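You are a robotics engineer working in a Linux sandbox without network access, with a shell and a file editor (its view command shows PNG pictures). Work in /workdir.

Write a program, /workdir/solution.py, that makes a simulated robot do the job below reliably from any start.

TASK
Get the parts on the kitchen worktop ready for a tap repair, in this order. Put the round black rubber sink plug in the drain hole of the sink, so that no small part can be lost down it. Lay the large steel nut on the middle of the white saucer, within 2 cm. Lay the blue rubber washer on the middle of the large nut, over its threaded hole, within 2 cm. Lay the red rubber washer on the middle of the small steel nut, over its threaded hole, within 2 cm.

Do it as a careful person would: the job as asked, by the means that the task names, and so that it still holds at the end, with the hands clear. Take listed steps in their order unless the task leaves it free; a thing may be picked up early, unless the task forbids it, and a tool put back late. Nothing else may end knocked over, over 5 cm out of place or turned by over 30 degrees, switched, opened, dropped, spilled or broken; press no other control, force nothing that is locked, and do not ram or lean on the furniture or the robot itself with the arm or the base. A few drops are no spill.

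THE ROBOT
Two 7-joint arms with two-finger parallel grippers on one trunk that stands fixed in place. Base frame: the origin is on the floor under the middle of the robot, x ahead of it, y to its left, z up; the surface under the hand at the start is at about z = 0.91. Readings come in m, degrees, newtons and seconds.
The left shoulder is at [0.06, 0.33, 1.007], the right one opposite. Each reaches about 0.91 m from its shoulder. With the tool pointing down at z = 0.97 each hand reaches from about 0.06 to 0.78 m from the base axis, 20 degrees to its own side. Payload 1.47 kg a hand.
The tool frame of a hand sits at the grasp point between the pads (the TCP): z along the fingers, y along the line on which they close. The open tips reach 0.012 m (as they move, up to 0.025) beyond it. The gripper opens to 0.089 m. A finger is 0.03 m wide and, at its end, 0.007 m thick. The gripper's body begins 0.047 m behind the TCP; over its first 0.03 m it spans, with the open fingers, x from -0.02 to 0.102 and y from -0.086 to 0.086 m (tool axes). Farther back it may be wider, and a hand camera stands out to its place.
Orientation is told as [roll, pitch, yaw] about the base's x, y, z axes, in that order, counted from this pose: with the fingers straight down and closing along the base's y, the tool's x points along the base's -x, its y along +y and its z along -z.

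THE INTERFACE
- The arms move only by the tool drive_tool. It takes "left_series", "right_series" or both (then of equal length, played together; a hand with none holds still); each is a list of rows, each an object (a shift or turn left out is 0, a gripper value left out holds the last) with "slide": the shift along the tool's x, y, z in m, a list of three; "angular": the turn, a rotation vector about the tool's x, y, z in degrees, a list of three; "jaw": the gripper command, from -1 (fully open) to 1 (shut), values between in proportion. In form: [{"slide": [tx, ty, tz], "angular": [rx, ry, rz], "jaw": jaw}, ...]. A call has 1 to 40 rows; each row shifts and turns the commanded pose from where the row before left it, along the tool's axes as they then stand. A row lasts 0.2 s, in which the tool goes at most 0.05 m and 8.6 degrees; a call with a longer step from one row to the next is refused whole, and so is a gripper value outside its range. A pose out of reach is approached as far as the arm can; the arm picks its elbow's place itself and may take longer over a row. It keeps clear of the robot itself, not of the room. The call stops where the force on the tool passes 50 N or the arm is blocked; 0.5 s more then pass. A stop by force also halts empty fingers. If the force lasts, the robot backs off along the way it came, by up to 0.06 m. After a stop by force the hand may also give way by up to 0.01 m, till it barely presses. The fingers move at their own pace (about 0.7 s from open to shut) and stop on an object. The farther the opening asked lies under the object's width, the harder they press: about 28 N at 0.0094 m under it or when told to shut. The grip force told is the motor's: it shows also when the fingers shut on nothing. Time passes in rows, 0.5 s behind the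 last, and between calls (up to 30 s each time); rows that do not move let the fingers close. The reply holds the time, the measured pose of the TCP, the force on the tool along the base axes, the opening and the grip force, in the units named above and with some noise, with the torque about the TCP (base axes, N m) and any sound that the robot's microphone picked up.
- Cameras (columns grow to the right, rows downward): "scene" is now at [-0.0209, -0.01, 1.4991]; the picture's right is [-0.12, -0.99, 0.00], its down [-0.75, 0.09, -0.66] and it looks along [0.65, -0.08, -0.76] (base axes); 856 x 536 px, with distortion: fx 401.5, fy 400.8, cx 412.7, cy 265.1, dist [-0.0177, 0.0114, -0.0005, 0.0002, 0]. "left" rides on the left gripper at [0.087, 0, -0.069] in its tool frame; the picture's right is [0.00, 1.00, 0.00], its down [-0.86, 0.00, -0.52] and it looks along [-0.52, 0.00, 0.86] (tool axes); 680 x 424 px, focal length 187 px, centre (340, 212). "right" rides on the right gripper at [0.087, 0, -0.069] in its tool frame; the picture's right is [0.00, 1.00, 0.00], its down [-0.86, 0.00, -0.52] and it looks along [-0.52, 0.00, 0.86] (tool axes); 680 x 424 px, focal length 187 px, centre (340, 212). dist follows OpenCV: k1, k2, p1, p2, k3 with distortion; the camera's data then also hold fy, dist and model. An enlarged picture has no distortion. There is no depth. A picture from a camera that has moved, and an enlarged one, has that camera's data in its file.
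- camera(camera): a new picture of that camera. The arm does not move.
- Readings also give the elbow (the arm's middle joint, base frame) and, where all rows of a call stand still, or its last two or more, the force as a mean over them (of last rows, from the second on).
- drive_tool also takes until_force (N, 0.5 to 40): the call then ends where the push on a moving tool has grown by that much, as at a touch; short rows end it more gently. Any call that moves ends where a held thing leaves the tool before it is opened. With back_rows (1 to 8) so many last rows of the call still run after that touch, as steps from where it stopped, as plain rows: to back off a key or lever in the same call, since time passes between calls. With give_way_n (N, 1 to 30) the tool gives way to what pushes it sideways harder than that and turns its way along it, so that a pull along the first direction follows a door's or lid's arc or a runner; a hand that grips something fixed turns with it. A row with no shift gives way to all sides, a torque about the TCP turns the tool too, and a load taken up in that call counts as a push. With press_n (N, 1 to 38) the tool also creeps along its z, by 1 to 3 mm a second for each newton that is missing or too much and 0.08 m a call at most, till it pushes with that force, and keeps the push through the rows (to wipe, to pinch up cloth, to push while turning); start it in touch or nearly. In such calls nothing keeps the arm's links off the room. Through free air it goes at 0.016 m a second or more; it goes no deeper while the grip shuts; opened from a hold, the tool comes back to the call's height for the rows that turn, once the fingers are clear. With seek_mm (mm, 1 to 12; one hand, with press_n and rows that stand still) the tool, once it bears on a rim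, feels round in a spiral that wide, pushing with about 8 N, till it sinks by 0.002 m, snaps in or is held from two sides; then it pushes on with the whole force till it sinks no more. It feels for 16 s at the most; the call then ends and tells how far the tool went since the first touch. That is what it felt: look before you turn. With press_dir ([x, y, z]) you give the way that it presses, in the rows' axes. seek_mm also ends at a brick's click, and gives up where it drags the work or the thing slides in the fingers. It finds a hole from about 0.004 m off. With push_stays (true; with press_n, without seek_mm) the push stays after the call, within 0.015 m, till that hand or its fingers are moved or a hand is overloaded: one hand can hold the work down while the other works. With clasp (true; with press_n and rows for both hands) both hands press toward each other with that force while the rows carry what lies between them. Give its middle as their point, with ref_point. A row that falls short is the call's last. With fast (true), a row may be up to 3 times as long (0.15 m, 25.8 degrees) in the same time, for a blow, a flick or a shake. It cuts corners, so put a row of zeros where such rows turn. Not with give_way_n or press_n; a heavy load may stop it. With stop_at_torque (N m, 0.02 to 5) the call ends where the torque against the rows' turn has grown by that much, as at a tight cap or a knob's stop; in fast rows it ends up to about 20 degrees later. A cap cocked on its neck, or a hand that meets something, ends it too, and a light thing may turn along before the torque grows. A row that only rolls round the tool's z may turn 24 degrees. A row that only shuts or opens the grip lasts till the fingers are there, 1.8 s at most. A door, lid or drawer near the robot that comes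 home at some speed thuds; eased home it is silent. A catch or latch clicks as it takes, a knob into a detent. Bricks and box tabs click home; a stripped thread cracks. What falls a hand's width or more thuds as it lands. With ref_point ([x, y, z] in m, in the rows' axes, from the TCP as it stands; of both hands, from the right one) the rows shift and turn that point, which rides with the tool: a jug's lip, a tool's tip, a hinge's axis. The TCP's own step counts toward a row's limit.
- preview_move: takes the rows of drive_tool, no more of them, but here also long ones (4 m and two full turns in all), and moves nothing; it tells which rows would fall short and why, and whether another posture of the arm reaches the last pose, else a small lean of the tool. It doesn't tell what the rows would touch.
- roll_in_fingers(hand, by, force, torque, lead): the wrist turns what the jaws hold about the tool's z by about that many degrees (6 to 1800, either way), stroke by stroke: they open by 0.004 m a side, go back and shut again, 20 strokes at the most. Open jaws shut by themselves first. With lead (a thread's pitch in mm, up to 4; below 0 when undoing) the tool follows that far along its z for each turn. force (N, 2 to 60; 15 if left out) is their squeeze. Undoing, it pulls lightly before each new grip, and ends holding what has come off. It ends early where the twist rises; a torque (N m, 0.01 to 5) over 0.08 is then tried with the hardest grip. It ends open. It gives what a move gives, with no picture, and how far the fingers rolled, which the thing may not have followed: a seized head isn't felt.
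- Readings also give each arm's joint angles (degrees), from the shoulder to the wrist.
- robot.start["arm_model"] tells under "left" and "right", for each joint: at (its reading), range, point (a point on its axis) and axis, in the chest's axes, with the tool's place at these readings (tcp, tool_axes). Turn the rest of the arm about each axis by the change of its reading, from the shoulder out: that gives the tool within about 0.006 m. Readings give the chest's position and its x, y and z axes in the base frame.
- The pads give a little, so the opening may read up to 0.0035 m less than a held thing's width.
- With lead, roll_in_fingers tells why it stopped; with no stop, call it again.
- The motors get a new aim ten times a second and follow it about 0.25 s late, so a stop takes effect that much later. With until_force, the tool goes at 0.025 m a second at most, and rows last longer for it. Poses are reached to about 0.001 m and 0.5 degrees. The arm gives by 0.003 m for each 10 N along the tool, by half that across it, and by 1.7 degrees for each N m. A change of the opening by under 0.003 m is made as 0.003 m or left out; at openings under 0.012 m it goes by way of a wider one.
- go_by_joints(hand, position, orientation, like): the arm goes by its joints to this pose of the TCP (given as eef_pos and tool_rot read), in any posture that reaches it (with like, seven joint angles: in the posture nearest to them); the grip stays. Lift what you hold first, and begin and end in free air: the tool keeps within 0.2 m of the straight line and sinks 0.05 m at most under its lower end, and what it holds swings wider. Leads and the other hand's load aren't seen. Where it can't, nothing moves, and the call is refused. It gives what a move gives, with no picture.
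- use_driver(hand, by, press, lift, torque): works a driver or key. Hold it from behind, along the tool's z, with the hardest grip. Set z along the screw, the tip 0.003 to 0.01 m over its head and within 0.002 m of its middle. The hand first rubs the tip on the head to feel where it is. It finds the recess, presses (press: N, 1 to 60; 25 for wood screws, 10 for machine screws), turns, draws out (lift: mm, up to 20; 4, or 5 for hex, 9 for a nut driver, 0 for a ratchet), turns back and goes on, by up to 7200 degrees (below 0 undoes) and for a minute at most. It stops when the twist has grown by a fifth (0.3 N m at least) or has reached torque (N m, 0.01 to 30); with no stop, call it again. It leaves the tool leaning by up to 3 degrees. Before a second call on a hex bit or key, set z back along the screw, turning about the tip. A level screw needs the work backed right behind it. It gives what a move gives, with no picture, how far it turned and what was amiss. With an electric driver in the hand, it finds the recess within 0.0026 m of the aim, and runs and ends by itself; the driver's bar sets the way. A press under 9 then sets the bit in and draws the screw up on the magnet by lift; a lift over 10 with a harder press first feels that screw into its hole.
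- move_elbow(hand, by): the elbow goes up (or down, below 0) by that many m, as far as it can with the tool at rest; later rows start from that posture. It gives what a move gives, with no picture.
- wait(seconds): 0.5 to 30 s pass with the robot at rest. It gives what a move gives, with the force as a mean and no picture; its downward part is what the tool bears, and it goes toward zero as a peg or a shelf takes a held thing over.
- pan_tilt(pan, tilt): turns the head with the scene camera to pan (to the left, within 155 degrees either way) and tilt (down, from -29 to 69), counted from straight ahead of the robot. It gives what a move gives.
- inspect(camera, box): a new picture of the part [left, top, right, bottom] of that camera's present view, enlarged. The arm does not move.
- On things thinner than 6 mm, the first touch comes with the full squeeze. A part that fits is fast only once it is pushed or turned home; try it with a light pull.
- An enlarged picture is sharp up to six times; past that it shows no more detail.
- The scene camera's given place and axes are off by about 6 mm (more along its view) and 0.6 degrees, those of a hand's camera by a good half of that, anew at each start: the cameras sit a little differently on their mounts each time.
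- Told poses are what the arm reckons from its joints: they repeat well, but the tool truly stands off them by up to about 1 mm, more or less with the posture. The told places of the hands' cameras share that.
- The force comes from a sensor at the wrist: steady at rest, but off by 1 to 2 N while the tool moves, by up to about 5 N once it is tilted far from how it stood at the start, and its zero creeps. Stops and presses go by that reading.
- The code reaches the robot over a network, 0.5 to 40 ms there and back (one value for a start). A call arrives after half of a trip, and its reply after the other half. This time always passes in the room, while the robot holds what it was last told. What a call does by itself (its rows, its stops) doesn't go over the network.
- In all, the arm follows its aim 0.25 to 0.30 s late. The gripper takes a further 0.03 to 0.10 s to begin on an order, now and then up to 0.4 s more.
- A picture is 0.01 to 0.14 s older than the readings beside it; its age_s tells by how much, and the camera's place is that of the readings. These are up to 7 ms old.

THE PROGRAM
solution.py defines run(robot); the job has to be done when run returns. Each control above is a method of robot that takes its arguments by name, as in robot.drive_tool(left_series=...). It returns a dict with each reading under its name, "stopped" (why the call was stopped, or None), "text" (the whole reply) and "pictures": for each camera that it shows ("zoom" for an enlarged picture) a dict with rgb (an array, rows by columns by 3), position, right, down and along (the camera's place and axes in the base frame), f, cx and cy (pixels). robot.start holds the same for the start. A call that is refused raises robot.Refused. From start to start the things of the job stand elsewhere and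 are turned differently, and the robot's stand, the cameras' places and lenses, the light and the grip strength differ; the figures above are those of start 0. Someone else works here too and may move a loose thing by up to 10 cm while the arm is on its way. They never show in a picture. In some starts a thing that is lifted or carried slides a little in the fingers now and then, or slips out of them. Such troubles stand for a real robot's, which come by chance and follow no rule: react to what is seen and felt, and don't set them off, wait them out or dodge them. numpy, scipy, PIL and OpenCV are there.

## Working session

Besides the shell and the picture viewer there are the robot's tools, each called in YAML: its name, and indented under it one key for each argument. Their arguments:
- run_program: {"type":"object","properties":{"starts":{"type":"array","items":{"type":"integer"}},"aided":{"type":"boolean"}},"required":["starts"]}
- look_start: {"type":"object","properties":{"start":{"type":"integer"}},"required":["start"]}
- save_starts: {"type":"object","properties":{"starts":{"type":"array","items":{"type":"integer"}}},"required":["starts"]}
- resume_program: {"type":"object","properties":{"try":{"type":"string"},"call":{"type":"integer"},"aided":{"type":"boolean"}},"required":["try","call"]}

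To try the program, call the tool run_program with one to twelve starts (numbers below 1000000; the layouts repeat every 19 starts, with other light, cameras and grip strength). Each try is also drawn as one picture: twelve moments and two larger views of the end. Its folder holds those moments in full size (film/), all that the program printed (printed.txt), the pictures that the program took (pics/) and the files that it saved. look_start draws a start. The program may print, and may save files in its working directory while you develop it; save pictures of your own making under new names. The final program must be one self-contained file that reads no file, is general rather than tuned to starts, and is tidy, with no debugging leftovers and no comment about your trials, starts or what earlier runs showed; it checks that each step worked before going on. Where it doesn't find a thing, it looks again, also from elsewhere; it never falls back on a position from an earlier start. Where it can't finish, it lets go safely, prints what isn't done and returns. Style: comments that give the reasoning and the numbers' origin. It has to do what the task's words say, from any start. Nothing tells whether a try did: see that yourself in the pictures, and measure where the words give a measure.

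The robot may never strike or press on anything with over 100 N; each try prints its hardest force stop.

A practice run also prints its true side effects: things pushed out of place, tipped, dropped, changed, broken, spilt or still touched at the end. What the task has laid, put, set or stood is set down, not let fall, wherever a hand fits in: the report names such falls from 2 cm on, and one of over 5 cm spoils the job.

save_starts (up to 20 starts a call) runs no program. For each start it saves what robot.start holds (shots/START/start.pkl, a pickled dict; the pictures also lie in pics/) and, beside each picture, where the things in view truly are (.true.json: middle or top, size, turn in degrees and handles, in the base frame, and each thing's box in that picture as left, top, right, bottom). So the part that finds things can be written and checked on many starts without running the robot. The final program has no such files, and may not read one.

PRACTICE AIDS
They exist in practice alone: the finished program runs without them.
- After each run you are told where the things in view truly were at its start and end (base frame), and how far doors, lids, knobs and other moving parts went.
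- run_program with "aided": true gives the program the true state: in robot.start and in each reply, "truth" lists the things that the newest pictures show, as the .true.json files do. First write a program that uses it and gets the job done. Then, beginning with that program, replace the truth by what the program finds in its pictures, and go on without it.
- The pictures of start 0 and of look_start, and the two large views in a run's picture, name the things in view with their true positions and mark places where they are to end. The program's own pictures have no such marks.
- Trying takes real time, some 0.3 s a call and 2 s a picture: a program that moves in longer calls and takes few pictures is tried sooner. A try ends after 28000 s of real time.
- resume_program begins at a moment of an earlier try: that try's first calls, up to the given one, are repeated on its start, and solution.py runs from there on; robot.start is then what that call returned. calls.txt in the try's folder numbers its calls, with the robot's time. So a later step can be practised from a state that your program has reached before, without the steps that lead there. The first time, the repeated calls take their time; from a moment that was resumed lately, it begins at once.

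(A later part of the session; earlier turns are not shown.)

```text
truly, parts that move: soap pump slides from 0 (shut) to 13 (open) mm: -0 at the start, -0 to -0 on the way, -0 at the end; dishwasher start key slides from 0 (shut) to 3 (open) mm: -0 at the start, -0 to -0 on the way, -0 at the end; kettle lid turns from 0 (shut) to 82 (open) degrees: -0 at the start, -0 to -0 on the way, -0 at the end; kettle switch turns from 0 (shut) to 14 (open) degrees: 0 at the start, 0 to 0 on the way, 0 at the end; cutlery drawer slides from 0 (shut) to 420 (open) mm: 0 at the start, 0 to 0 on the way, 0 at the end; tap lever turns from 0 (shut) to 28 (open) degrees: -0 at the start, -0 to -0 on the way, -0 at the end; dishwasher door turns from 0 (shut) to 89 (open) degrees: 0 at the start, 0 to 0 on the way, 0 at the end; dishwasher rinse key slides from 0 (shut) to 3 (open) mm: -0 at the start, -0 to -0 on the way, -0 at the end
The sink plug is on the drain, 0.002 m from its middle.
The large nut is on the saucer, 0.001 m from its middle.
The blue washer is on the large nut, 0.002 m from its middle.
The red washer is on the small nut, 0.001 m from its middle.
cpu 35 wall 280

start 253: the program ran to its end; ended at 197 s after 119 calls; force stops 0; side effects: none; picture: runs/030_start253/film.png
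truly, at the start (base frame, m): sink plug middle [0.562, 0.084, 0.925], turned -64.0 degrees; sink outlet top [0.525, 0.345, 0.767], turned -90.0 degrees; m sixteen nut middle [0.453, -0.371, 0.916], turned -59.0 degrees; saucer middle [0.547, -0.244, 0.919], turned -69.0 degrees; trap washer middle [0.307, -0.213, 0.911], turned -79.0 degrees; hose washer middle [0.434, -0.281, 0.911], turned 34.0 degrees; m ten nut middle [0.322, -0.381, 0.914], turned -119.0 degrees; key tag middle [0.354, -0.41, 0.911], turned 0.0 degrees; dishwasher start key middle [0.248, -0.315, 0.815], slid to -0.0 (shut 0.0, open 0.003); tap lever middle [0.623, 0.026, 1.064], turned to -0.0 degrees (shut 0.0, open 28.0); dish cloth middle [0.608, 0.105, 0.997], its own corners [[0.633, 0.07, 0.944], [0.598, 0.156, 0.957], [0.579, 0.151, 0.958], [0.611, 0.064, 0.945]], 20% lying open; kettle cord middle [0.747, -0.266, 0.945]
truly, at the end (base frame, m): sink plug middle [0.525, 0.345, 0.78], turned 17.0 degrees; sink outlet top [0.525, 0.345, 0.767], turned -90.0 degrees; m sixteen nut middle [0.547, -0.244, 0.921], turned -26.0 degrees; saucer middle [0.547, -0.244, 0.919], turned -69.0 degrees; trap washer middle [0.547, -0.243, 0.929], turned -82.0 degrees; hose washer middle [0.323, -0.381, 0.919], turned 18.0 degrees; m ten nut middle [0.322, -0.381, 0.914], turned -119.0 degrees; key tag middle [0.354, -0.41, 0.911], turned 0.0 degrees; tea towel middle [0.021, 0.615, 1.019], its own corners [[0.029, 0.648, 0.643], [0.017, 0.59, 0.647], [-0.019, 0.6, 1.242], [0.023, 0.649, 1.228]], 4% lying open; dishwasher start key middle [0.248, -0.315, 0.815], slid to -0.0 (shut 0.0, open 0.003); sponge middle [0.582, 0.6, 0.926]; cutlery drawer middle [0.448, -0.74, 0.797], slid to 0.0 (shut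 0.0, open 0.42); kettle switch middle [0.58, -0.707, 0.948], turned to 0.0 degrees (shut 0.0, open 14.0); washing-up liquid bottle middle [0.715, 0.6, 1.04], turned -48.0 degrees
truly, parts that move: dishwasher start key slides from 0 (shut) to 3 (open) mm: -0 at the start, -0 to -0 on the way, -0 at the end; tap lever turns from 0 (shut) to 28 (open) degrees: -0 at the start, -0 to -0 on the way, -0 at the end; kettle switch turns from 0 (shut) to 14 (open) degrees: 0 at the start, 0 to 0 on the way, 0 at the end; cutlery drawer slides from 0 (shut) to 420 (open) mm: 0 at the start, 0 to 0 on the way, 0 at the end; kettle lid turns from 0 (shut) to 82 (open) degrees: -0 at the start, -0 to -0 on the way, -0 at the end; dishwasher door turns from 0 (shut) to 89 (open) degrees: 0 at the start, 0 to 0 on the way, 0 at the end
The sink plug is on the drain, 0.002 m from its middle.
The large nut is on the saucer, 0.000 m from its middle.
The blue washer is on the large nut, 0.001 m from its middle.
The red washer is on the small nut, 0.001 m from its middle.
cpu 34 wall 254

start 254: the program ran to its end; ended at 260 s after 160 calls; force stops 0; side effects: none; picture: runs/030_start254/film.png
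truly, at the start (base frame, m): sink plug middle [0.73, -0.151, 0.925], turned -170.0 degrees; sink outlet top [0.575, 0.295, 0.767], turned -90.0 degrees; m sixteen nut middle [0.49, -0.422, 0.916], turned 166.0 degrees; saucer middle [0.517, -0.317, 0.919], turned -166.0 degrees; trap washer middle [0.316, -0.274, 0.911], turned -55.0 degrees; hose washer middle [0.437, -0.469, 0.911], turned -67.0 degrees; m ten nut middle [0.302, -0.471, 0.914], turned -31.0 degrees; key tag middle [0.37, -0.637, 0.911], turned 0.0 degrees; sponge middle [0.632, 0.55, 0.926]; dishwasher start key middle [0.298, -0.365, 0.815], slid to -0.0 (shut 0.0, open 0.003); dishwasher rinse key middle [0.298, -0.276, 0.835], slid to -0.0 (shut 0.0, open 0.003); washing-up liquid bottle middle [0.765, 0.55, 1.04], turned -48.0 degrees; dishwasher quick key middle [0.298, -0.238, 0.835], slid to -0.0 (shut 0.0, open 0.003); dishwasher eco key middle [0.298, -0.2, 0.835], slid to -0.0 (shut 0.0, open 0.003); kettle lid middle [0.711, -0.689, 1.136], turned to -0.0 degrees (shut 0.0, open 82.0); dishwasher power key middle [0.298, -0.157, 0.835], slid to -0.0 (shut 0.0, open 0.003)
truly, at the end (base frame, m): sink plug middle [0.576, 0.295, 0.78], turned 155.0 degrees; sink outlet top [0.575, 0.295, 0.767], turned -90.0 degrees; m sixteen nut middle [0.517, -0.317, 0.921], turned 155.0 degrees; saucer middle [0.517, -0.317, 0.919], turned -166.0 degrees; trap washer middle [0.516, -0.317, 0.929], turned -66.0 degrees; hose washer middle [0.302, -0.471, 0.919], turned -85.0 degrees; m ten nut middle [0.302, -0.471, 0.914], turned -31.0 degrees; key tag middle [0.37, -0.637, 0.911], turned 0.0 degrees; dishwasher start key middle [0.298, -0.365, 0.815], slid to -0.0 (shut 0.0, open 0.003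); dishwasher rinse key middle [0.298, -0.276, 0.835], slid to -0.0 (shut 0.0, open 0.003); dishwasher quick key middle [0.298, -0.238, 0.835], slid to -0.0 (shut 0.0, open 0.003); sponge middle [0.632, 0.55, 0.926]; cutlery drawer middle [0.498, -0.79, 0.797], slid to 0.0 (shut 0.0, open 0.42)
truly, parts that move: dishwasher start key slides from 0 (shut) to 3 (open) mm: -0 at the start, -0 to -0 on the way, -0 at the end; dishwasher rinse key slides from 0 (shut) to 3 (open) mm: -0 at the start, -0 to -0 on the way, -0 at the end; dishwasher quick key slides from 0 (shut) to 3 (open) mm: -0 at the start, -0 to -0 on the way, -0 at the end; dishwasher eco key slides from 0 (shut) to 3 (open) mm: -0 at the start, -0 to -0 on the way, -0 at the end; kettle lid turns from 0 (shut) to 82 (open) degrees: -0 at the start, -0 to -0 on the way, -0 at the end; dishwasher power key slides from 0 (shut) to 3 (open) mm: -0 at the start, -0 to -0 on the way, -0 at the end; kettle switch turns from 0 (shut) to 14 (open) degrees: 0 at the start, 0 to 0 on the way, 0 at the end; cutlery drawer slides from 0 (shut) to 420 (open) mm: 0 at the start, 0 to 0 on the way, 0 at the end
The sink plug is on the drain, 0.002 m from its middle.
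The large nut is on the saucer, 0.000 m from its middle.
The blue washer is on the large nut, 0.001 m from its middle.
The red washer is on the small nut, 0.000 m from its middle.
cpu 46 wall 309

start 255: the program ran to its end; ended at 225 s after 144 calls; force stops 0; side effects: none; picture: runs/030_start255/film.png
truly, at the start (base frame, m): sink plug middle [0.733, 0.071, 0.925], turned 35.0 degrees; sink outlet top [0.525, 0.345, 0.767], turned -90.0 degrees; m sixteen nut middle [0.26, -0.281, 0.916], turned 24.0 degrees; saucer middle [0.532, -0.236, 0.919], turned -137.0 degrees; trap washer middle [0.369, -0.392, 0.911], turned 124.0 degrees; hose washer middle [0.285, -0.577, 0.911], turned 95.0 degrees; m ten nut middle [0.347, -0.339, 0.914], turned 57.0 degrees; tap lever middle [0.623, 0.026, 1.064], turned to -0.0 degrees (shut 0.0, open 28.0); dish cloth middle [0.608, 0.105, 0.997], its own corners [[0.633, 0.07, 0.944], [0.598, 0.156, 0.957], [0.579, 0.151, 0.958], [0.611, 0.064, 0.945]], 20% lying open; key tag middle [0.32, -0.46, 0.911], turned 0.0 degrees; dishwasher start key middle [0.248, -0.315, 0.815], slid to -0.0 (shut 0.0, open 0.003); kettle middle [0.666, -0.664, 1.03], turned -78.0 degrees; kettle switch middle [0.58, -0.707, 0.948], turned to 0.0 degrees (shut 0.0, open 14.0); kettle cord middle [0.747, -0.266, 0.945]
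truly, at the end (base frame, m): sink plug middle [0.524, 0.346, 0.78], turned 99.0 degrees; sink outlet top [0.525, 0.345, 0.767], turned -90.0 degrees; m sixteen nut middle [0.533, -0.235, 0.921], turned 36.0 degrees; saucer middle [0.532, -0.236, 0.919], turned -137.0 degrees; trap washer middle [0.532, -0.236, 0.929], turned 129.0 degrees; hose washer middle [0.349, -0.339, 0.919], turned 96.0 degrees; m ten nut middle [0.347, -0.339, 0.914], turned 57.0 degrees; key tag middle [0.32, -0.46, 0.911], turned 0.0 degrees; dishwasher start key middle [0.248, -0.315, 0.815], slid to -0.0 (shut 0.0, open 0.003); sponge middle [0.582, 0.6, 0.926]; cutlery drawer middle [0.448, -0.74, 0.797], slid to 0.0 (shut 0.0, open 0.42); kettle switch middle [0.58, -0.707, 0.948], turned to 0.0 degrees (shut 0.0, open 14.0); washing-up liquid bottle middle [0.715, 0.6, 1.04], turned -48.0 degrees
truly, parts that move: tap lever turns from 0 (shut) to 28 (open) degrees: -0 at the start, -0 to -0 on the way, -0 at the end; dishwasher start key slides from 0 (shut) to 3 (open) mm: -0 at the start, -0 to -0 on the way, -0 at the end; kettle switch turns from 0 (shut) to 14 (open) degrees: 0 at the start, 0 to 0 on the way, 0 at the end; cutlery drawer slides from 0 (shut) to 420 (open) mm: 0 at the start, 0 to 0 on the way, 0 at the end; dishwasher quick key slides from 0 (shut) to 3 (open) mm: -0 at the start, -0 to -0 on the way, -0 at the end; dishwasher rinse key slides from 0 (shut) to 3 (open) mm: -0 at the start, -0 to -0 on the way, -0 at the end; dishwasher door turns from 0 (shut) to 89 (open) degrees: 0 at the start, 0 to 0 on the way, 0 at the end
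The sink plug is on the drain, 0.001 m from its middle.
The large nut is on the saucer, 0.001 m from its middle.
The blue washer is on the large nut, 0.001 m from its middle.
The red washer is on the small nut, 0.002 m from its middle.
cpu 39 wall 294

start 256: the program ran to its end; ended at 247 s after 151 calls; force stops 0; side effects: none; picture: runs/030_start256/film.png
truly, at the start (base frame, m): sink plug middle [0.559, -0.168, 0.925], turned -106.0 degrees; sink outlet top [0.525, 0.295, 0.767], turned -90.0 degrees; m sixteen nut middle [0.255, -0.561, 0.916], turned -64.0 degrees; saucer middle [0.305, -0.3, 0.919], turned -179.0 degrees; trap washer middle [0.273, -0.387, 0.911], turned -84.0 degrees; hose washer middle [0.294, -0.674, 0.911], turned -159.0 degrees; m ten nut middle [0.471, -0.625, 0.914], turned -111.0 degrees; key tag middle [0.32, -0.576, 0.911], turned 0.0 degrees; kettle lid middle [0.661, -0.689, 1.136], turned to -0.0 degrees (shut 0.0, open 82.0); sponge middle [0.582, 0.55, 0.926]; tea towel middle [0.021, 0.565, 1.019], its own corners [[0.029, 0.598, 0.643], [0.017, 0.54, 0.647], [-0.019, 0.55, 1.242], [0.023, 0.599, 1.228]], 4% lying open; kettle middle [0.666, -0.714, 1.03], turned -78.0 degrees; washing-up liquid bottle middle [0.715, 0.55, 1.04], turned -48.0 degrees; kettle switch middle [0.58, -0.757, 0.948], turned to 0.0 degrees (shut 0.0, open 14.0); kettle cord middle [0.747, -0.316, 0.945]; kettle base middle [0.66, -0.685, 0.921], turned -78.0 degrees
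truly, at the end (base frame, m): sink plug middle [0.523, 0.295, 0.78], turned -127.0 degrees; sink outlet top [0.525, 0.295, 0.767], turned -90.0 degrees; m sixteen nut middle [0.306, -0.3, 0.921], turned -46.0 degrees; saucer middle [0.305, -0.3, 0.919], turned -179.0 degrees; trap washer middle [0.306, -0.299, 0.929], turned -123.0 degrees; hose washer middle [0.471, -0.626, 0.919], turned 171.0 degrees; m ten nut middle [0.471, -0.625, 0.914], turned -111.0 degrees; key tag middle [0.32, -0.576, 0.911], turned 0.0 degrees; dishwasher start key middle [0.248, -0.365, 0.815], slid to -0.0 (shut 0.0, open 0.003); dishwasher power key middle [0.248, -0.157, 0.835], slid to -0.0 (shut 0.0, open 0.003); dish cloth middle [0.608, 0.055, 0.997], its own corners [[0.633, 0.02, 0.944], [0.598, 0.106, 0.957], [0.579, 0.101, 0.958], [0.611, 0.014, 0.945]], 20% lying open; tea towel middle [0.021, 0.565, 1.019], its own corners [[0.029, 0.598, 0.643], [0.017, 0.54, 0.647], [-0.019, 0.55, 1.242], [0.023, 0.599, 1.228]], 4% lying open; cutlery drawer middle [0.448, -0.79, 0.797], slid to 0.0 (shut 0.0, open 0.42); kettle switch middle [0.58, -0.757, 0.948], turned to 0.0 degrees (shut 0.0, open 14.0)
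truly, parts that move: kettle lid turns from 0 (shut) to 82 (open) degrees: -0 at the start, -0 to -0 on the way, -0 at the end; kettle switch turns from 0 (shut) to 14 (open) degrees: 0 at the start, 0 to 0 on the way, 0 at the end; tap lever turns from 0 (shut) to 28 (open) degrees: -0 at the start, -0 to -0 on the way, -0 at the end; cutlery drawer slides from 0 (shut) to 420 (open) mm: 0 at the start, 0 to 0 on the way, 0 at the end; dishwasher start key slides from 0 (shut) to 3 (open) mm: -0 at the start, -0 to -0 on the way, -0 at the end; dishwasher eco key slides from 0 (shut) to 3 (open) mm: -0 at the start, -0 to -0 on the way, -0 at the end; dishwasher power key slides from 0 (shut) to 3 (open) mm: -0 at the start, -0 to -0 on the way, -0 at the end; portion drawer slides from 0 (shut) to 420 (open) mm: 0 at the start, 0 to 0 on the way, 0 at the end
Setback: it slipped out of the fingers.
The sink plug is on the drain, 0.002 m from its middle.
Setback: it slipped out of the fingers.
The large nut is on the saucer, 0.001 m from its middle.
The blue washer is on the large nut, 0.001 m from its middle.
The red washer is on the small nut, 0.001 m from its middle.
cpu 54 wall 317

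start 258: the program ran to its end; ended at 298 s after 172 calls; force stops 0; side effects: none; picture: runs/030_start258/film.png
truly, at the start (base frame, m): sink plug middle [0.78, -0.046, 0.925], turned -125.0 degrees; sink outlet top [0.575, 0.295, 0.767], turned -90.0 degrees; m sixteen nut middle [0.329, -0.493, 0.916], turned -1.0 degrees; saucer middle [0.583, -0.391, 0.919], turned -8.0 degrees; trap washer middle [0.354, -0.234, 0.911], turned -29.0 degrees; hose washer middle [0.385, -0.595, 0.911], turned 133.0 degrees; m ten nut middle [0.478, -0.45, 0.914], turned -147.0 degrees; sponge middle [0.632, 0.55, 0.926]; key tag middle [0.37, -0.51, 0.911], turned 0.0 degrees; bottle cap middle [0.765, 0.55, 1.165], turned -48.0 degrees; washing-up liquid bottle middle [0.765, 0.55, 1.04], turned -48.0 degrees; dishwasher start key middle [0.298, -0.365, 0.815], slid to -0.0 (shut 0.0, open 0.003); dishwasher rinse key middle [0.298, -0.276, 0.835], slid to -0.0 (shut 0.0, open 0.003); dishwasher quick key middle [0.298, -0.238, 0.835], slid to -0.0 (shut 0.0, open 0.003); soap pump middle [0.841, 0.505, 1.125], slid to -0.0 (shut 0.0, open 0.013); dishwasher eco key middle [0.298, -0.2, 0.835], slid to -0.0 (shut 0.0, open 0.003)
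truly, at the end (base frame, m): sink plug middle [0.577, 0.295, 0.78], turned -99.0 degrees; sink outlet top [0.575, 0.295, 0.767], turned -90.0 degrees; m sixteen nut middle [0.584, -0.39, 0.921], turned -25.0 degrees; saucer middle [0.583, -0.391, 0.919], turned -8.0 degrees; trap washer middle [0.584, -0.391, 0.929], turned -43.0 degrees; hose washer middle [0.479, -0.45, 0.919], turned 163.0 degrees; m ten nut middle [0.478, -0.45, 0.914], turned -147.0 degrees; key tag middle [0.37, -0.51, 0.911], turned 0.0 degrees; dishwasher start key middle [0.298, -0.365, 0.815], slid to -0.0 (shut 0.0, open 0.003); dishwasher rinse key middle [0.298, -0.276, 0.835], slid to -0.0 (shut 0.0, open 0.003); sponge middle [0.632, 0.55, 0.926]; washing-up liquid bottle middle [0.765, 0.55, 1.04], turned -48.0 degrees; cutlery drawer middle [0.498, -0.79, 0.797], slid to 0.0 (shut 0.0, open 0.42)
truly, parts that move: dishwasher start key slides from 0 (shut) to 3 (open) mm: -0 at the start, -0 to -0 on the way, -0 at the end; dishwasher rinse key slides from 0 (shut) to 3 (open) mm: -0 at the start, -0 to -0 on the way, -0 at the end; dishwasher quick key slides from 0 (shut) to 3 (open) mm: -0 at the start, -0 to -0 on the way, -0 at the end; soap pump slides from 0 (shut) to 13 (open) mm: -0 at the start, -0 to -0 on the way, -0 at the end; dishwasher eco key slides from 0 (shut) to 3 (open) mm: -0 at the start, -0 to -0 on the way, -0 at the end; dishwasher power key slides from 0 (shut) to 3 (open) mm: -0 at the start, -0 to -0 on the way, -0 at the end; cutlery drawer slides from 0 (shut) to 420 (open) mm: 0 at the start, 0 to 0 on the way, 0 at the end; tap lever turns from 0 (shut) to 28 (open) degrees: -0 at the start, -0 to -0 on the way, -0 at the end
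The sink plug is on the drain, 0.004 m from its middle.
The large nut is on the saucer, 0.001 m from its middle.
The blue washer is on the large nut, 0.001 m from its middle.
The red washer is on the small nut, 0.002 m from its middle.
cpu 51 wall 344
```

```bash
cd /workdir; ls; wc -l src/*
```

```text
dev
pics
runs
shots
solution.py
src
start0
   53 src/00_head.py
  116 src/10_room.py
  278 src/20_arm.py
  164 src/30_hand.py
  160 src/40_things.py
  198 src/50_vision.py
  588 src/60_job.py
 1557 total
```

```bash
cd /workdir; cat src/00_head.py src/10_room.py src/20_arm.py
```

```text
"""Get the parts on the kitchen worktop ready for a tap repair.

The sink plug goes in the drain, the large nut on the saucer, the blue washer on the large nut and
the red washer on the small nut, in this order.

The head camera finds the sink, which places a model of the fitted kitchen. Every move is planned
against that model. A loose thing is looked for with the head and the hand cameras, and looked at
again from just above it before the fingers go down, since someone may have moved it. Heights are
felt, not trusted. A step counts as done only when a picture shows the thing in its place.

Lengths are in metres and angles in radians. A pose is [x, y, z, heading, tilt, roll] of the
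TCP. The hand's camera is on the side that the heading points to, a positive tilt swings the
fingertips that way, and a positive roll swings them to the left of it.
"""
from collections import Counter, namedtuple
from contextlib import contextmanager, suppress
from dataclasses import dataclass, field, replace
from functools import partial
from itertools import islice

import cv2
import numpy as np
from scipy import ndimage
from scipy.spatial.distance import cdist
from scipy.spatial.transform import Rotation

HANDS = ("left", "right")
UP = np.array([0.0, 0.0, 1.0])
DEG = np.pi / 180
RANDOM = np.random.default_rng(0)


class Setback(Exception):
    """A step did not work; the message says why."""


class NoWay(Setback):
    """No way to the goal was found, and nothing has moved."""


class NotFound(Setback):
    """A search has come to nothing."""


@contextmanager
def reported():
    """Print a setback and go on."""
    try:
        yield
    except Setback as why:
        print(f"Setback: {why}.")


# --------------------------------------------------------------------------------------------------
# The kitchen. Sizes were triangulated from pictures; x and y count from the middle of the drain,
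# z from the floor. The robot stands square to the worktop, so only the drain's place is unknown.
# --------------------------------------------------------------------------------------------------

WORKTOP_Z, SHEET_Z, BASIN_Z = 0.910, 0.912, 0.767
FRONT_EDGE, BACK_WALL = -0.295, 0.31
WORKTOP = (FRONT_EDGE, BACK_WALL, -1.355, 0.295)    # x from, to, y from, to
SHEET = (-0.21, 0.25, -0.505, 0.22)                 # the sink's steel sheet
BASIN = (-0.165, 0.165, -0.177, 0.18)

FIXTURE_BOXES = (                               # lowest corner, highest corner
    ((BACK_WALL, -3, 0), (3, 3, 3)),
    ((-3, 0.285, 0), (3, 3, 3)),                # left wall
    ((-0.85, 0.225, 0.6), (-0.42, 3, 1.45)),    # towels on it
    ((-0.34, -3, 0), (3, -1.31, 3)),            # tall cupboard with its handles
    ((-0.09, -3, 1.38), (3, 3, 3)),             # wall cupboards with their handles
    ((-0.34, -3, 0), (-0.29, 3, 0.87)),         # handles under the worktop
    ((0.296, -0.468, 1.03), (3, -0.378, 1.12)),  # socket
    ((-0.017, 0.226, 0), (0.131, 3, 0.942)),    # sponge
)
FIXTURE_RODS = (                                # radius, corners of the middle line
    (0.023, (0.124, -0.319, 0.9), (0.124, -0.319, 1.062)),                          # tap
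    (0.013, (0.135, -0.319, 1.062), (0.03, -0.319, 1.072)),                         # lever
    (0.014, (0.115, -0.3, 1.016), (0.024, -0.098, 1.051), (0.024, -0.1, 1.035)),    # spout
    (0.014, (0.106, -0.277, 1.02), (0.106, -0.277, 0.955), (0.091, -0.248, 0.955),  # cloth on it
     (0.091, -0.248, 1.025), (0.077, -0.219, 1.03), (0.077, -0.219, 0.955),
     (0.062, -0.19, 0.955), (0.062, -0.19, 1.035)),
    (0.02, (0.28, -0.423, 1.075), (0.3, -0.423, 1.075)),                            # mains plug
    (0.007, (0.27, -0.423, 1.075), (0.245, -0.423, 1.066), (0.228, -0.424, 1.035),  # its cord
     (0.238, -0.43, 0.975), (0.255, -0.47, 0.925), (0.245, -0.56, 0.915), (0.165, -0.895, 0.915)),
    (0.088, (0.135, -0.98, 0.9), (0.135, -0.98, 1.09)),                             # kettle
    (0.03, (0.159, -1.094, 0.95), (0.159, -1.094, 1.14)),                           # its handle
    (0.02, (0.055, -1.052, 0.948), (0.1, -1.01, 0.948)),                            # its switch
    (0.036, (0.19, 0.255, 0.9), (0.19, 0.255, 1.15)),                               # two bottles
    (0.03, (0.273, 0.229, 0.9), (0.273, 0.229, 1.12)),
)


def inset(xy, rectangle):
    """How far points lie inside a rectangle (negative outside)."""
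    x0, x1, y0, y1 = rectangle
    x, y = xy[..., 0], xy[..., 1]
    return np.minimum(np.minimum(x - x0, x1 - x), np.minimum(y - y0, y1 - y))


def from_box(points, low, high):
    beyond = np.maximum(low - points, points - high)
    return np.linalg.norm(np.maximum(beyond, 0), axis=-1) + np.minimum(beyond.max(-1), 0)


def from_line(points, a, b):
    along = np.subtract(b, a)
    share = np.clip((points - a) @ along / (along @ along), 0, 1)
    return np.linalg.norm(points - a - share[..., None] * along, axis=-1)


class Field:
    """A distance function tabulated on a grid, so that whole paths are quickly checked."""

    def __init__(self, distance, low, high, cell):
        self.low, self.cell = np.array(low), cell
        axes = [np.arange(a, b + cell, cell) for a, b in zip(low, high)]
        grid = np.stack(np.meshgrid(*axes, indexing="ij"), -1)
        self.table = distance(grid.reshape(-1, 3)).reshape(grid.shape[:3]).astype(np.float32)

    def __call__(self, points):
        index = np.moveaxis((points - self.low) / self.cell, -1, 0)
        return ndimage.map_coordinates(self.table, index, order=1, mode="nearest")


class Kitchen:
    """Distances from points in the base frame to the furniture."""

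    def __init__(self):
        self.origin = np.zeros(3)               # on the floor under the drain
        self.surveyed = False                   # whether a close look has borne that out
        self.field = Field(self.tabulate, (-0.9, -1.4, 0.72), (0.34, 0.32, 1.5), 0.0125)

    @staticmethod
    def tabulate(points):
        distance = np.min([from_box(points, *box) for box in FIXTURE_BOXES], axis=0)
        for radius, *corners in FIXTURE_RODS:
            for a, b in zip(corners, corners[1:]):
                distance = np.minimum(distance, from_line(points, a, b) - radius)
        return distance

    def from_fixtures(self, points):
        return self.field(points - self.origin)

    def from_counter(self, points):
        """Distance to the worktop and to the walls and floor of the basin."""
        local = points - self.origin
        aside = np.maximum(inset(local, BASIN), FRONT_EDGE - local[..., 0])
        above = local[..., 2] - SHEET_Z
        rim = np.where((aside > 0) & (above > 0), np.hypot(aside, above), np.maximum(aside, above))
        return np.minimum(rim, local[..., 2] - BASIN_Z)

    def surface(self, xy):
        """Height of the counter or of the basin's floor at these places."""
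        local = xy[..., :2] - self.origin[:2]
        return np.select([inset(local, BASIN) > 0, inset(local, SHEET) > 0], [BASIN_Z, SHEET_Z], WORKTOP_Z)

    def fall(self, points):
        """How far a thing that slipped at these points might fall; near the front edge, to the floor."""
        local = points - self.origin
        ground = np.where(inset(local, BASIN) > -0.02, BASIN_Z, WORKTOP_Z)
        return local[..., 2] - ground * np.clip((local[..., 0] - FRONT_EDGE) / 0.06, 0, 1)

    def share_in_sight(self, eyes, point):
        """For each eye, how much of a plug's breadth round the point no furniture hides."""
        rim = point + 0.02 * np.array([(1, 0, 0.4), (-1, 0, 0.4), (0, 1, 0.4), (0, -1, 0.4), (0, 0, 1)])
        rays = np.linspace(rim[:, None], eyes, 30)
        return (np.minimum(self.from_fixtures(rays), self.from_counter(rays)).min(0) > 0.002).mean(0)


# --------------------------------------------------------------------------------------------------
# The robot's body, as balls. Shapes were measured from its outline in pictures.
# --------------------------------------------------------------------------------------------------

FULL_OPENING = 0.089
FINGER_WIDTH, FINGER_TIP = 0.03, 0.007
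CAMERA_IN_TOOL = np.array([0.087, 0.0, -0.069])
CAMERA_SQUINT = 31 * DEG                        # by which the hand's camera looks at the fingers
HEAD_AND_MAST = (0.09, (-0.102, 0, 0.7), (-0.102, 0, 1.45), (-0.03, 0, 1.5))

LINK_RODS = (                                   # left arm: joint (from 0) that carries it, radius, line
    (1, 0.058, (0, -0.06, 0), (0, -0.06, 0.1), (0, 0, 0.11), (0, 0, 0.24)),
    (2, 0.052, (0, 0, -0.05), (0.052, -0.015, 0), (0.052, 0.07, 0)),
    (3, 0.05, (0, 0.07, 0), (-0.078, 0.05, 0.09), (-0.078, 0, 0.12), (-0.078, 0, 0.2)),
    (4, 0.04, (0, 0, -0.15), (0, 0.055, -0.07), (0, 0.055, 0)),
    (5, 0.04, (0, 0.03, 0), (0, -0.015, 0), (-0.076, 0, 0), (-0.076, 0, 0.08)),
)
HAND_RODS = (                                   # in the tool's axes: radius, line
    (0.042, (0, 0, -0.17), (0, 0, -0.13)),                                  # flange
    (0.035, (0, -0.02, -0.105), (0, 0.02, -0.105)),                         # body
    (0.026, (0, -0.029, -0.07), (0, 0.029, -0.07)),
    (0.014, (0, -0.05, -0.145), (0, 0.05, -0.145)),                         # connectors
    (0.02, (-0.04, 0, -0.082), (-0.04, 0, -0.102)),                         # box on the back
    (0.011, (0.04, 0, -0.112), (0.078, 0, -0.085)),                         # camera bracket
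    (0.021, (0.088, 0, -0.072), (0.088, 0, -0.073)),                        # camera
)


def tip_length(opening):
    """How far the fingertips stand out beyond the TCP, felt on the worktop at these openings."""
    return np.interp(opening, (0, 0.008, 0.027, 0.036, 0.045, 0.058, 0.071, 0.089),
                     (0.0243, 0.0251, 0.025, 0.0245, 0.0234, 0.0214, 0.0186, 0.0123))


def balls_along(radius, *corners):
    """Rows of [x, y, z, radius] that lie close enough together to fill a bent rod."""
    centres = [corners[0]]
    for a, b in zip(corners, corners[1:]):
        count = int(np.linalg.norm(np.subtract(b, a)) / max(radius, 0.014)) + 1
        centres.extend(np.linspace(a, b, count + 1)[1:])
    return np.column_stack([centres, np.full(len(centres), radius)])


def finger_balls(opening):
    """A finger thickens from its tip up to the knee of its linkage."""
    tip, balls = tip_length(opening), []
    for side in (-1, 1):
        for radius, x, (y0, z0), (y1, z1) in ((0.008, -0.008, (0.002, 0.008), (0.011, 0.035)),
                                              (0.008, 0.008, (0.002, 0.008), (0.011, 0.035)),
                                              (0.016, 0.0, (0.01, 0.048), (0.03, 0.072))):
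            balls.append(balls_along(radius, (x, side * (opening / 2 + y0), tip - z0),
                                     (x, side * (opening / 2 + y1), tip - z1)))
    return np.vstack(balls)


def tool_axes(poses):
    """The tool's x, y and z axes, as columns."""
    (ch, ct, cr), (sh, st, sr) = (np.moveaxis(f(poses[..., 3:]), -1, 0) for f in (np.cos, np.sin))
    ahead = np.stack([ch, sh, 0 * ch], -1)
    left = np.stack([-sh * cr, ch * cr, sr], -1)
    up = np.stack([sh * sr, -ch * sr, cr], -1)
    ct, st = ct[..., None], st[..., None]
    return np.stack([ct * ahead + st * up, -left, st * ahead - ct * up], -1)


def as_poses(positions, axes):
    x, y, z = np.moveaxis(axes, (-1, -2), (0, 1))
    angles = np.arctan2(y[0], -y[1]), np.arctan2(x[2], -z[2]), -np.arcsin(y[2])
    return np.concatenate([positions, np.stack(angles, -1)], -1)


def shifted(poses, shift):
    poses = np.array(poses, float)
    poses[..., :3] += shift
    return poses


def between(start, end):
    """The step from pose to pose, with the heading turning the shorter way."""
    step = end - start
    step[..., 3] = (step[..., 3] + np.pi) % (2 * np.pi) - np.pi
    return step


def stride(step):
    """Size of a step between poses: a radian of turn moves the wrist by about 0.2 m."""
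    return np.linalg.norm(step * (1, 1, 1, 0.2, 0.2, 0.2), axis=-1)


class Arm:
    """Kinematics of one arm, for many postures at once."""

    def __init__(self, model, chest, side):
        # Turn the given joints back, from the wrist inward, to get the arm at zero readings.
        points = np.vstack([model["point"], model["tcp"]]) + chest
        axes = np.vstack([model["axis"], model["tool_axes"]]).astype(float)
        axes /= np.linalg.norm(axes, axis=1, keepdims=True)
        for joint in range(6, -1, -1):
            undo = Rotation.from_rotvec(-axes[joint] * model["at"][joint] * DEG)
            points[joint + 1:] = undo.apply(points[joint + 1:] - points[joint]) + points[joint]
            axes[joint + 1:] = undo.apply(axes[joint + 1:])
        self.points, self.axes, self.tool = points, axes[:7], axes[7:].T
        self.shoulder, self.side = points[1], side
        self.skew = np.cross(np.eye(3), self.axes[:, None])
        self.limits = np.array(model["range"]) * DEG
        self.limits[3, 0] = 28 * DEG            # the elbow is straight at 23 degrees
        self.limits[5] = (-88 * DEG, 135 * DEG)  # folded further, the hand meets the forearm
        self.links = [(joint, balls_along(*rod) * (1, side, 1, 1)) for joint, *rod in LINK_RODS]
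        self.hand = np.vstack([balls_along(*rod) for rod in HAND_RODS])

    def frames(self, joints):
        """Origins and axes of the seven links and of the tool, for rows of joint angles."""
        angle = joints[..., None, None]
        turns = np.eye(3) + np.sin(angle) * self.skew + (1 - np.cos(angle)) * (self.skew @ self.skew)
        origins, axes = [np.tile(self.points[0], (len(joints), 1))], [turns[:, 0]]
        for joint in range(1, 8):
            origins.append(origins[-1] + axes[-1] @ (self.points[joint] - self.points[joint - 1]))
            axes.append(axes[-1] @ (turns[:, joint] if joint < 7 else self.tool))
        return np.stack(origins, 1), np.stack(axes, 1)

    def follow(self, joints, paths):
        """Postures along paths (count, steps, 6), and how far the tool stays behind each pose.

        drive_tool takes the least joint motion that follows its rows, and so does this.
        """
        joints = np.broadcast_to(joints, (len(paths), 7))
        postures, misses = [], []
        for poses in paths.swapaxes(0, 1):
            for _ in range(2):
                origins, axes = self.frames(joints)
                hinges = (axes[:, :7] @ self.axes[..., None])[..., 0]
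                jacobian = np.concatenate([np.cross(hinges, origins[:, 7:] - origins[:, :7]),
                                           0.3 * hinges], 2)
                twist = np.cross(axes[:, 7], tool_axes(poses), axis=1).sum(2) / 2
                error = np.hstack([poses[:, :3] - origins[:, 7], 0.3 * twist])
                damped = jacobian.swapaxes(1, 2) @ jacobian + 1e-4 * np.eye(6)
                change = (jacobian @ np.linalg.solve(damped, error[..., None]))[..., 0]
                joints = joints + np.clip(change, -0.3, 0.3)
            postures.append(joints)
            misses.append(np.linalg.norm(error, axis=1))
        return np.stack(postures, 1), np.stack(misses, 1)

    def balls(self, joints, fingers):
        """Centres (postures, balls, 3), radii, and the part each ball is of: 0 arm, 1 hand, 2 finger."""
        origins, axes = self.frames(joints)
        groups = self.links + [(7, self.hand), (7, fingers)]
        centres = [origins[:, None, i] + balls[:, :3] @ axes[:, i].swapaxes(1, 2) for i, balls in groups]
        parts = np.repeat([0] * len(self.links) + [1, 2], [len(balls) for _, balls in groups])
        return np.concatenate(centres, 1), np.concatenate([balls[:, 3] for _, balls in groups]), parts


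# --------------------------------------------------------------------------------------------------
# Planning
# --------------------------------------------------------------------------------------------------

LEAST_ROOM = 0.008      # covers the error of the kitchen's model and of its place
TIGHT_ROOM = 0.002      # has to do for a grasp that cannot be had with more; the hand feels its way
AMPLE_ROOM = 0.035      # more than this is not worth a detour
ARM_MARGIN = 0.01       # extra for the links, whose touch the wrist's sensor would not feel
SELF_MARGIN = 0.03      # extra toward the robot's own body, where it stops short by itself
TRAVEL_HEIGHT = 0.026   # extra under travelling fingers: so high is the tallest loose thing


def subdivide(corners, step):
    """Poses along straight legs between corners (count, corners, 6), at most a step apart."""
    legs = [corners[:, :1]]
    for a, b in zip(corners.swapaxes(0, 1), corners.swapaxes(0, 1)[1:]):
        share = np.linspace(0, 1, int(stride(b - a).max() / step) + 2)[1:, None]
        legs.append(a[:, None] + share * (b - a)[:, None])
    return np.concatenate(legs, 1)


class Planner:
    """Finds ways for one arm from where it stands."""

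    def __init__(self, kitchen, arm, joints, pose, fingers, other_arm=()):
        self.kitchen, self.arm, self.joints, self.pose, self.fingers = kitchen, arm, joints, pose, fingers
        body = np.array([*balls_along(*HEAD_AND_MAST), *other_arm])
        self.from_body = Field(lambda points: (cdist(points, body[:, :3]) - body[:, 3]).min(1),
                               (-0.4, -1, 0.7), (0.95, 1.2, 1.6), 0.04)

    def room(self, postures, misses, travelling=True):
        """Least clearance in each posture; being out of reach or near a joint's end counts too."""
        joints = postures.reshape(-1, 7)
        centres, radii, parts = self.arm.balls(joints, self.fingers)
        counter = self.kitchen.from_counter(centres) - radii
        # The counter's height is well known, so a little more than the travel height is ample.
        counter[:, parts == 2] = 3 * (counter[:, parts == 2] - TRAVEL_HEIGHT) if travelling else np.inf
        furniture = np.minimum(self.kitchen.from_fixtures(centres) - radii, counter)
        distance = np.minimum(furniture - ARM_MARGIN * (parts == 0),
                              self.from_body(centres) - radii - SELF_MARGIN)
        own_shoulder = np.linalg.norm(centres[:, parts > 0] - self.arm.shoulder, axis=2).min(1) - 0.14
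        slack = np.minimum(joints - self.arm.limits[:, 0], self.arm.limits[:, 1] - joints).min(1)
        # Twisted past a right angle, the upper arm tends to roll over into a posture with little range.
        twist = 0.012 + 0.04 * np.maximum(100 * DEG - np.abs(joints[:, 2]), 0)
        room = np.min([distance.min(1), own_shoulder, 0.1 * slack, twist,
                       AMPLE_ROOM * (1.5 - misses.ravel() / 0.004)], axis=0)
        return np.minimum(room, AMPLE_ROOM).reshape(misses.shape)

    def unwound(self, poses):
        """The poses with headings that keep the last joint nearest to the middle of its range."""
        def bearing(pose):
            return np.arctan2(pose[..., 1] - self.arm.shoulder[1], pose[..., 0] - self.arm.shoulder[0])
        middle = self.pose[3] - self.arm.side * self.joints[6] + bearing(poses) - bearing(self.pose)
        poses = np.array(poses)
        poses[..., 3] += 2 * np.pi * np.round((middle - poses[..., 3]) / (2 * np.pi))
        return poses

    def rate(self, options):
        """Least room of each option (count, poses, 6): a pose to travel to and the approach from it."""
        options = self.unwound(options)
        way = np.linspace(self.pose, options[:, 0], 16, axis=1)
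        postures, misses = self.arm.follow(self.joints, np.concatenate([way, options], 1))
        postures, misses = postures[:, 16:], misses[:, 16:]
        return np.minimum(self.room(postures[:, :1], misses[:, :1])[:, 0],
                          self.room(postures, misses, travelling=False).min(1))

    def route(self, option, way_in, fall):
        """Corners of a clear way to an option, or None. With a load, fall tells where a slip would be bad.

        Corners are drawn at random round a first guess, and drawn again round the best of them.
        The guesses are the straight line and, out of a tight place, the way that led into it.
        """
        def judge(corners, step):
            paths = subdivide(corners, step)
            postures, misses = self.arm.follow(self.joints, paths)
            room = self.room(postures, misses)
            # The elbow's place at the goal depends on the way there, so the approach is checked with it.
            approach = self.arm.follow(postures[:, -1], np.tile(option, (len(paths), 1, 1)))
            last = self.room(*approach, travelling=False).min(1)
            # A way may start or end in a tighter place than is allowed, provided that it gets no tighter.
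            least = np.minimum(room[:, 0], np.maximum(room[:, -1], TIGHT_ROOM)) - 0.001
            breach = (np.maximum(np.minimum(LEAST_ROOM, least) - room.min(1), 0)
                      + np.maximum(min(LEAST_ROOM, promised - 0.001) - last, 0))
            risk = 30 * np.minimum(fall(paths[:, 1:, :3]), 0.4) if fall else 0
            pinch = (1 - room[:, 1:] / AMPLE_ROOM) ** 2
            cost = (stride(np.diff(paths, axis=1)) * (1 + 12 * pinch + risk)).sum(1) + 300 * breach
            return cost, breach, paths, room

        option, promised = self.unwound(option), self.rate(option[None])[0]
        goal = option[0]
        direct = np.array([[self.pose, goal]])
        _, (breach,), (path,), (room,) = judge(direct, 0.01)
        falls = fall(path[:, :3]) if fall else np.zeros(2)
        if (breach == 0 and room.min() > min(*room[[0, -1]], 0.025) - 0.002
                and falls.max() < falls[[0, -1]].max() + 0.02):
            return direct[0]
        guesses = [(np.linspace(self.pose, goal, 4), 1.0), (np.linspace(self.pose, goal, 5), 1.5)]
        if way_in is not None:
            back = self.unwound(way_in[-2::-1][:3])
            guesses.insert(1, (np.vstack([self.pose, back, (back[-1] + goal) / 2, goal]), 0.4))
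        for mean, spread in guesses:
            scatter = np.zeros_like(mean)
            scatter[1:-1] = spread * np.array([0.08, 0.08, 0.05, 0.5, 0.25, 0.08])
            best = mean[None]
            for _ in range(10):
                # Each corner is drawn with a spread of its own, so that a good one may stay put.
                draws = RANDOM.normal(mean, scatter * RANDOM.uniform(0, 1.6, (60, len(mean), 1)))
                corners = np.concatenate([best, draws])
                best = corners[np.argsort(judge(corners, 0.03)[0])[:8]]
                mean, scatter = best.mean(0), 0.5 * scatter + 0.5 * best.std(0)
            cost, breach, _, _ = judge(best, 0.008)
            if breach[cost.argmin()] == 0:
                return best[cost.argmin()]
        return None

    def legs(self, corners):
        """The end and the least room of each leg; none turns by so much that its way is in doubt."""
        path = subdivide(corners[None], 0.008)[0]
        room = self.room(*self.arm.follow(self.joints, path[None]))[0]
        first = 0
        for index in range(1, len(path)):
            at_corner = np.isclose(path[index], corners[1:]).all(1).any()
            if at_corner or abs(path[index, 3] - path[first, 3]) > 150 * DEG:
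                yield path[index], room[first:index + 1].min()
                first = index
```

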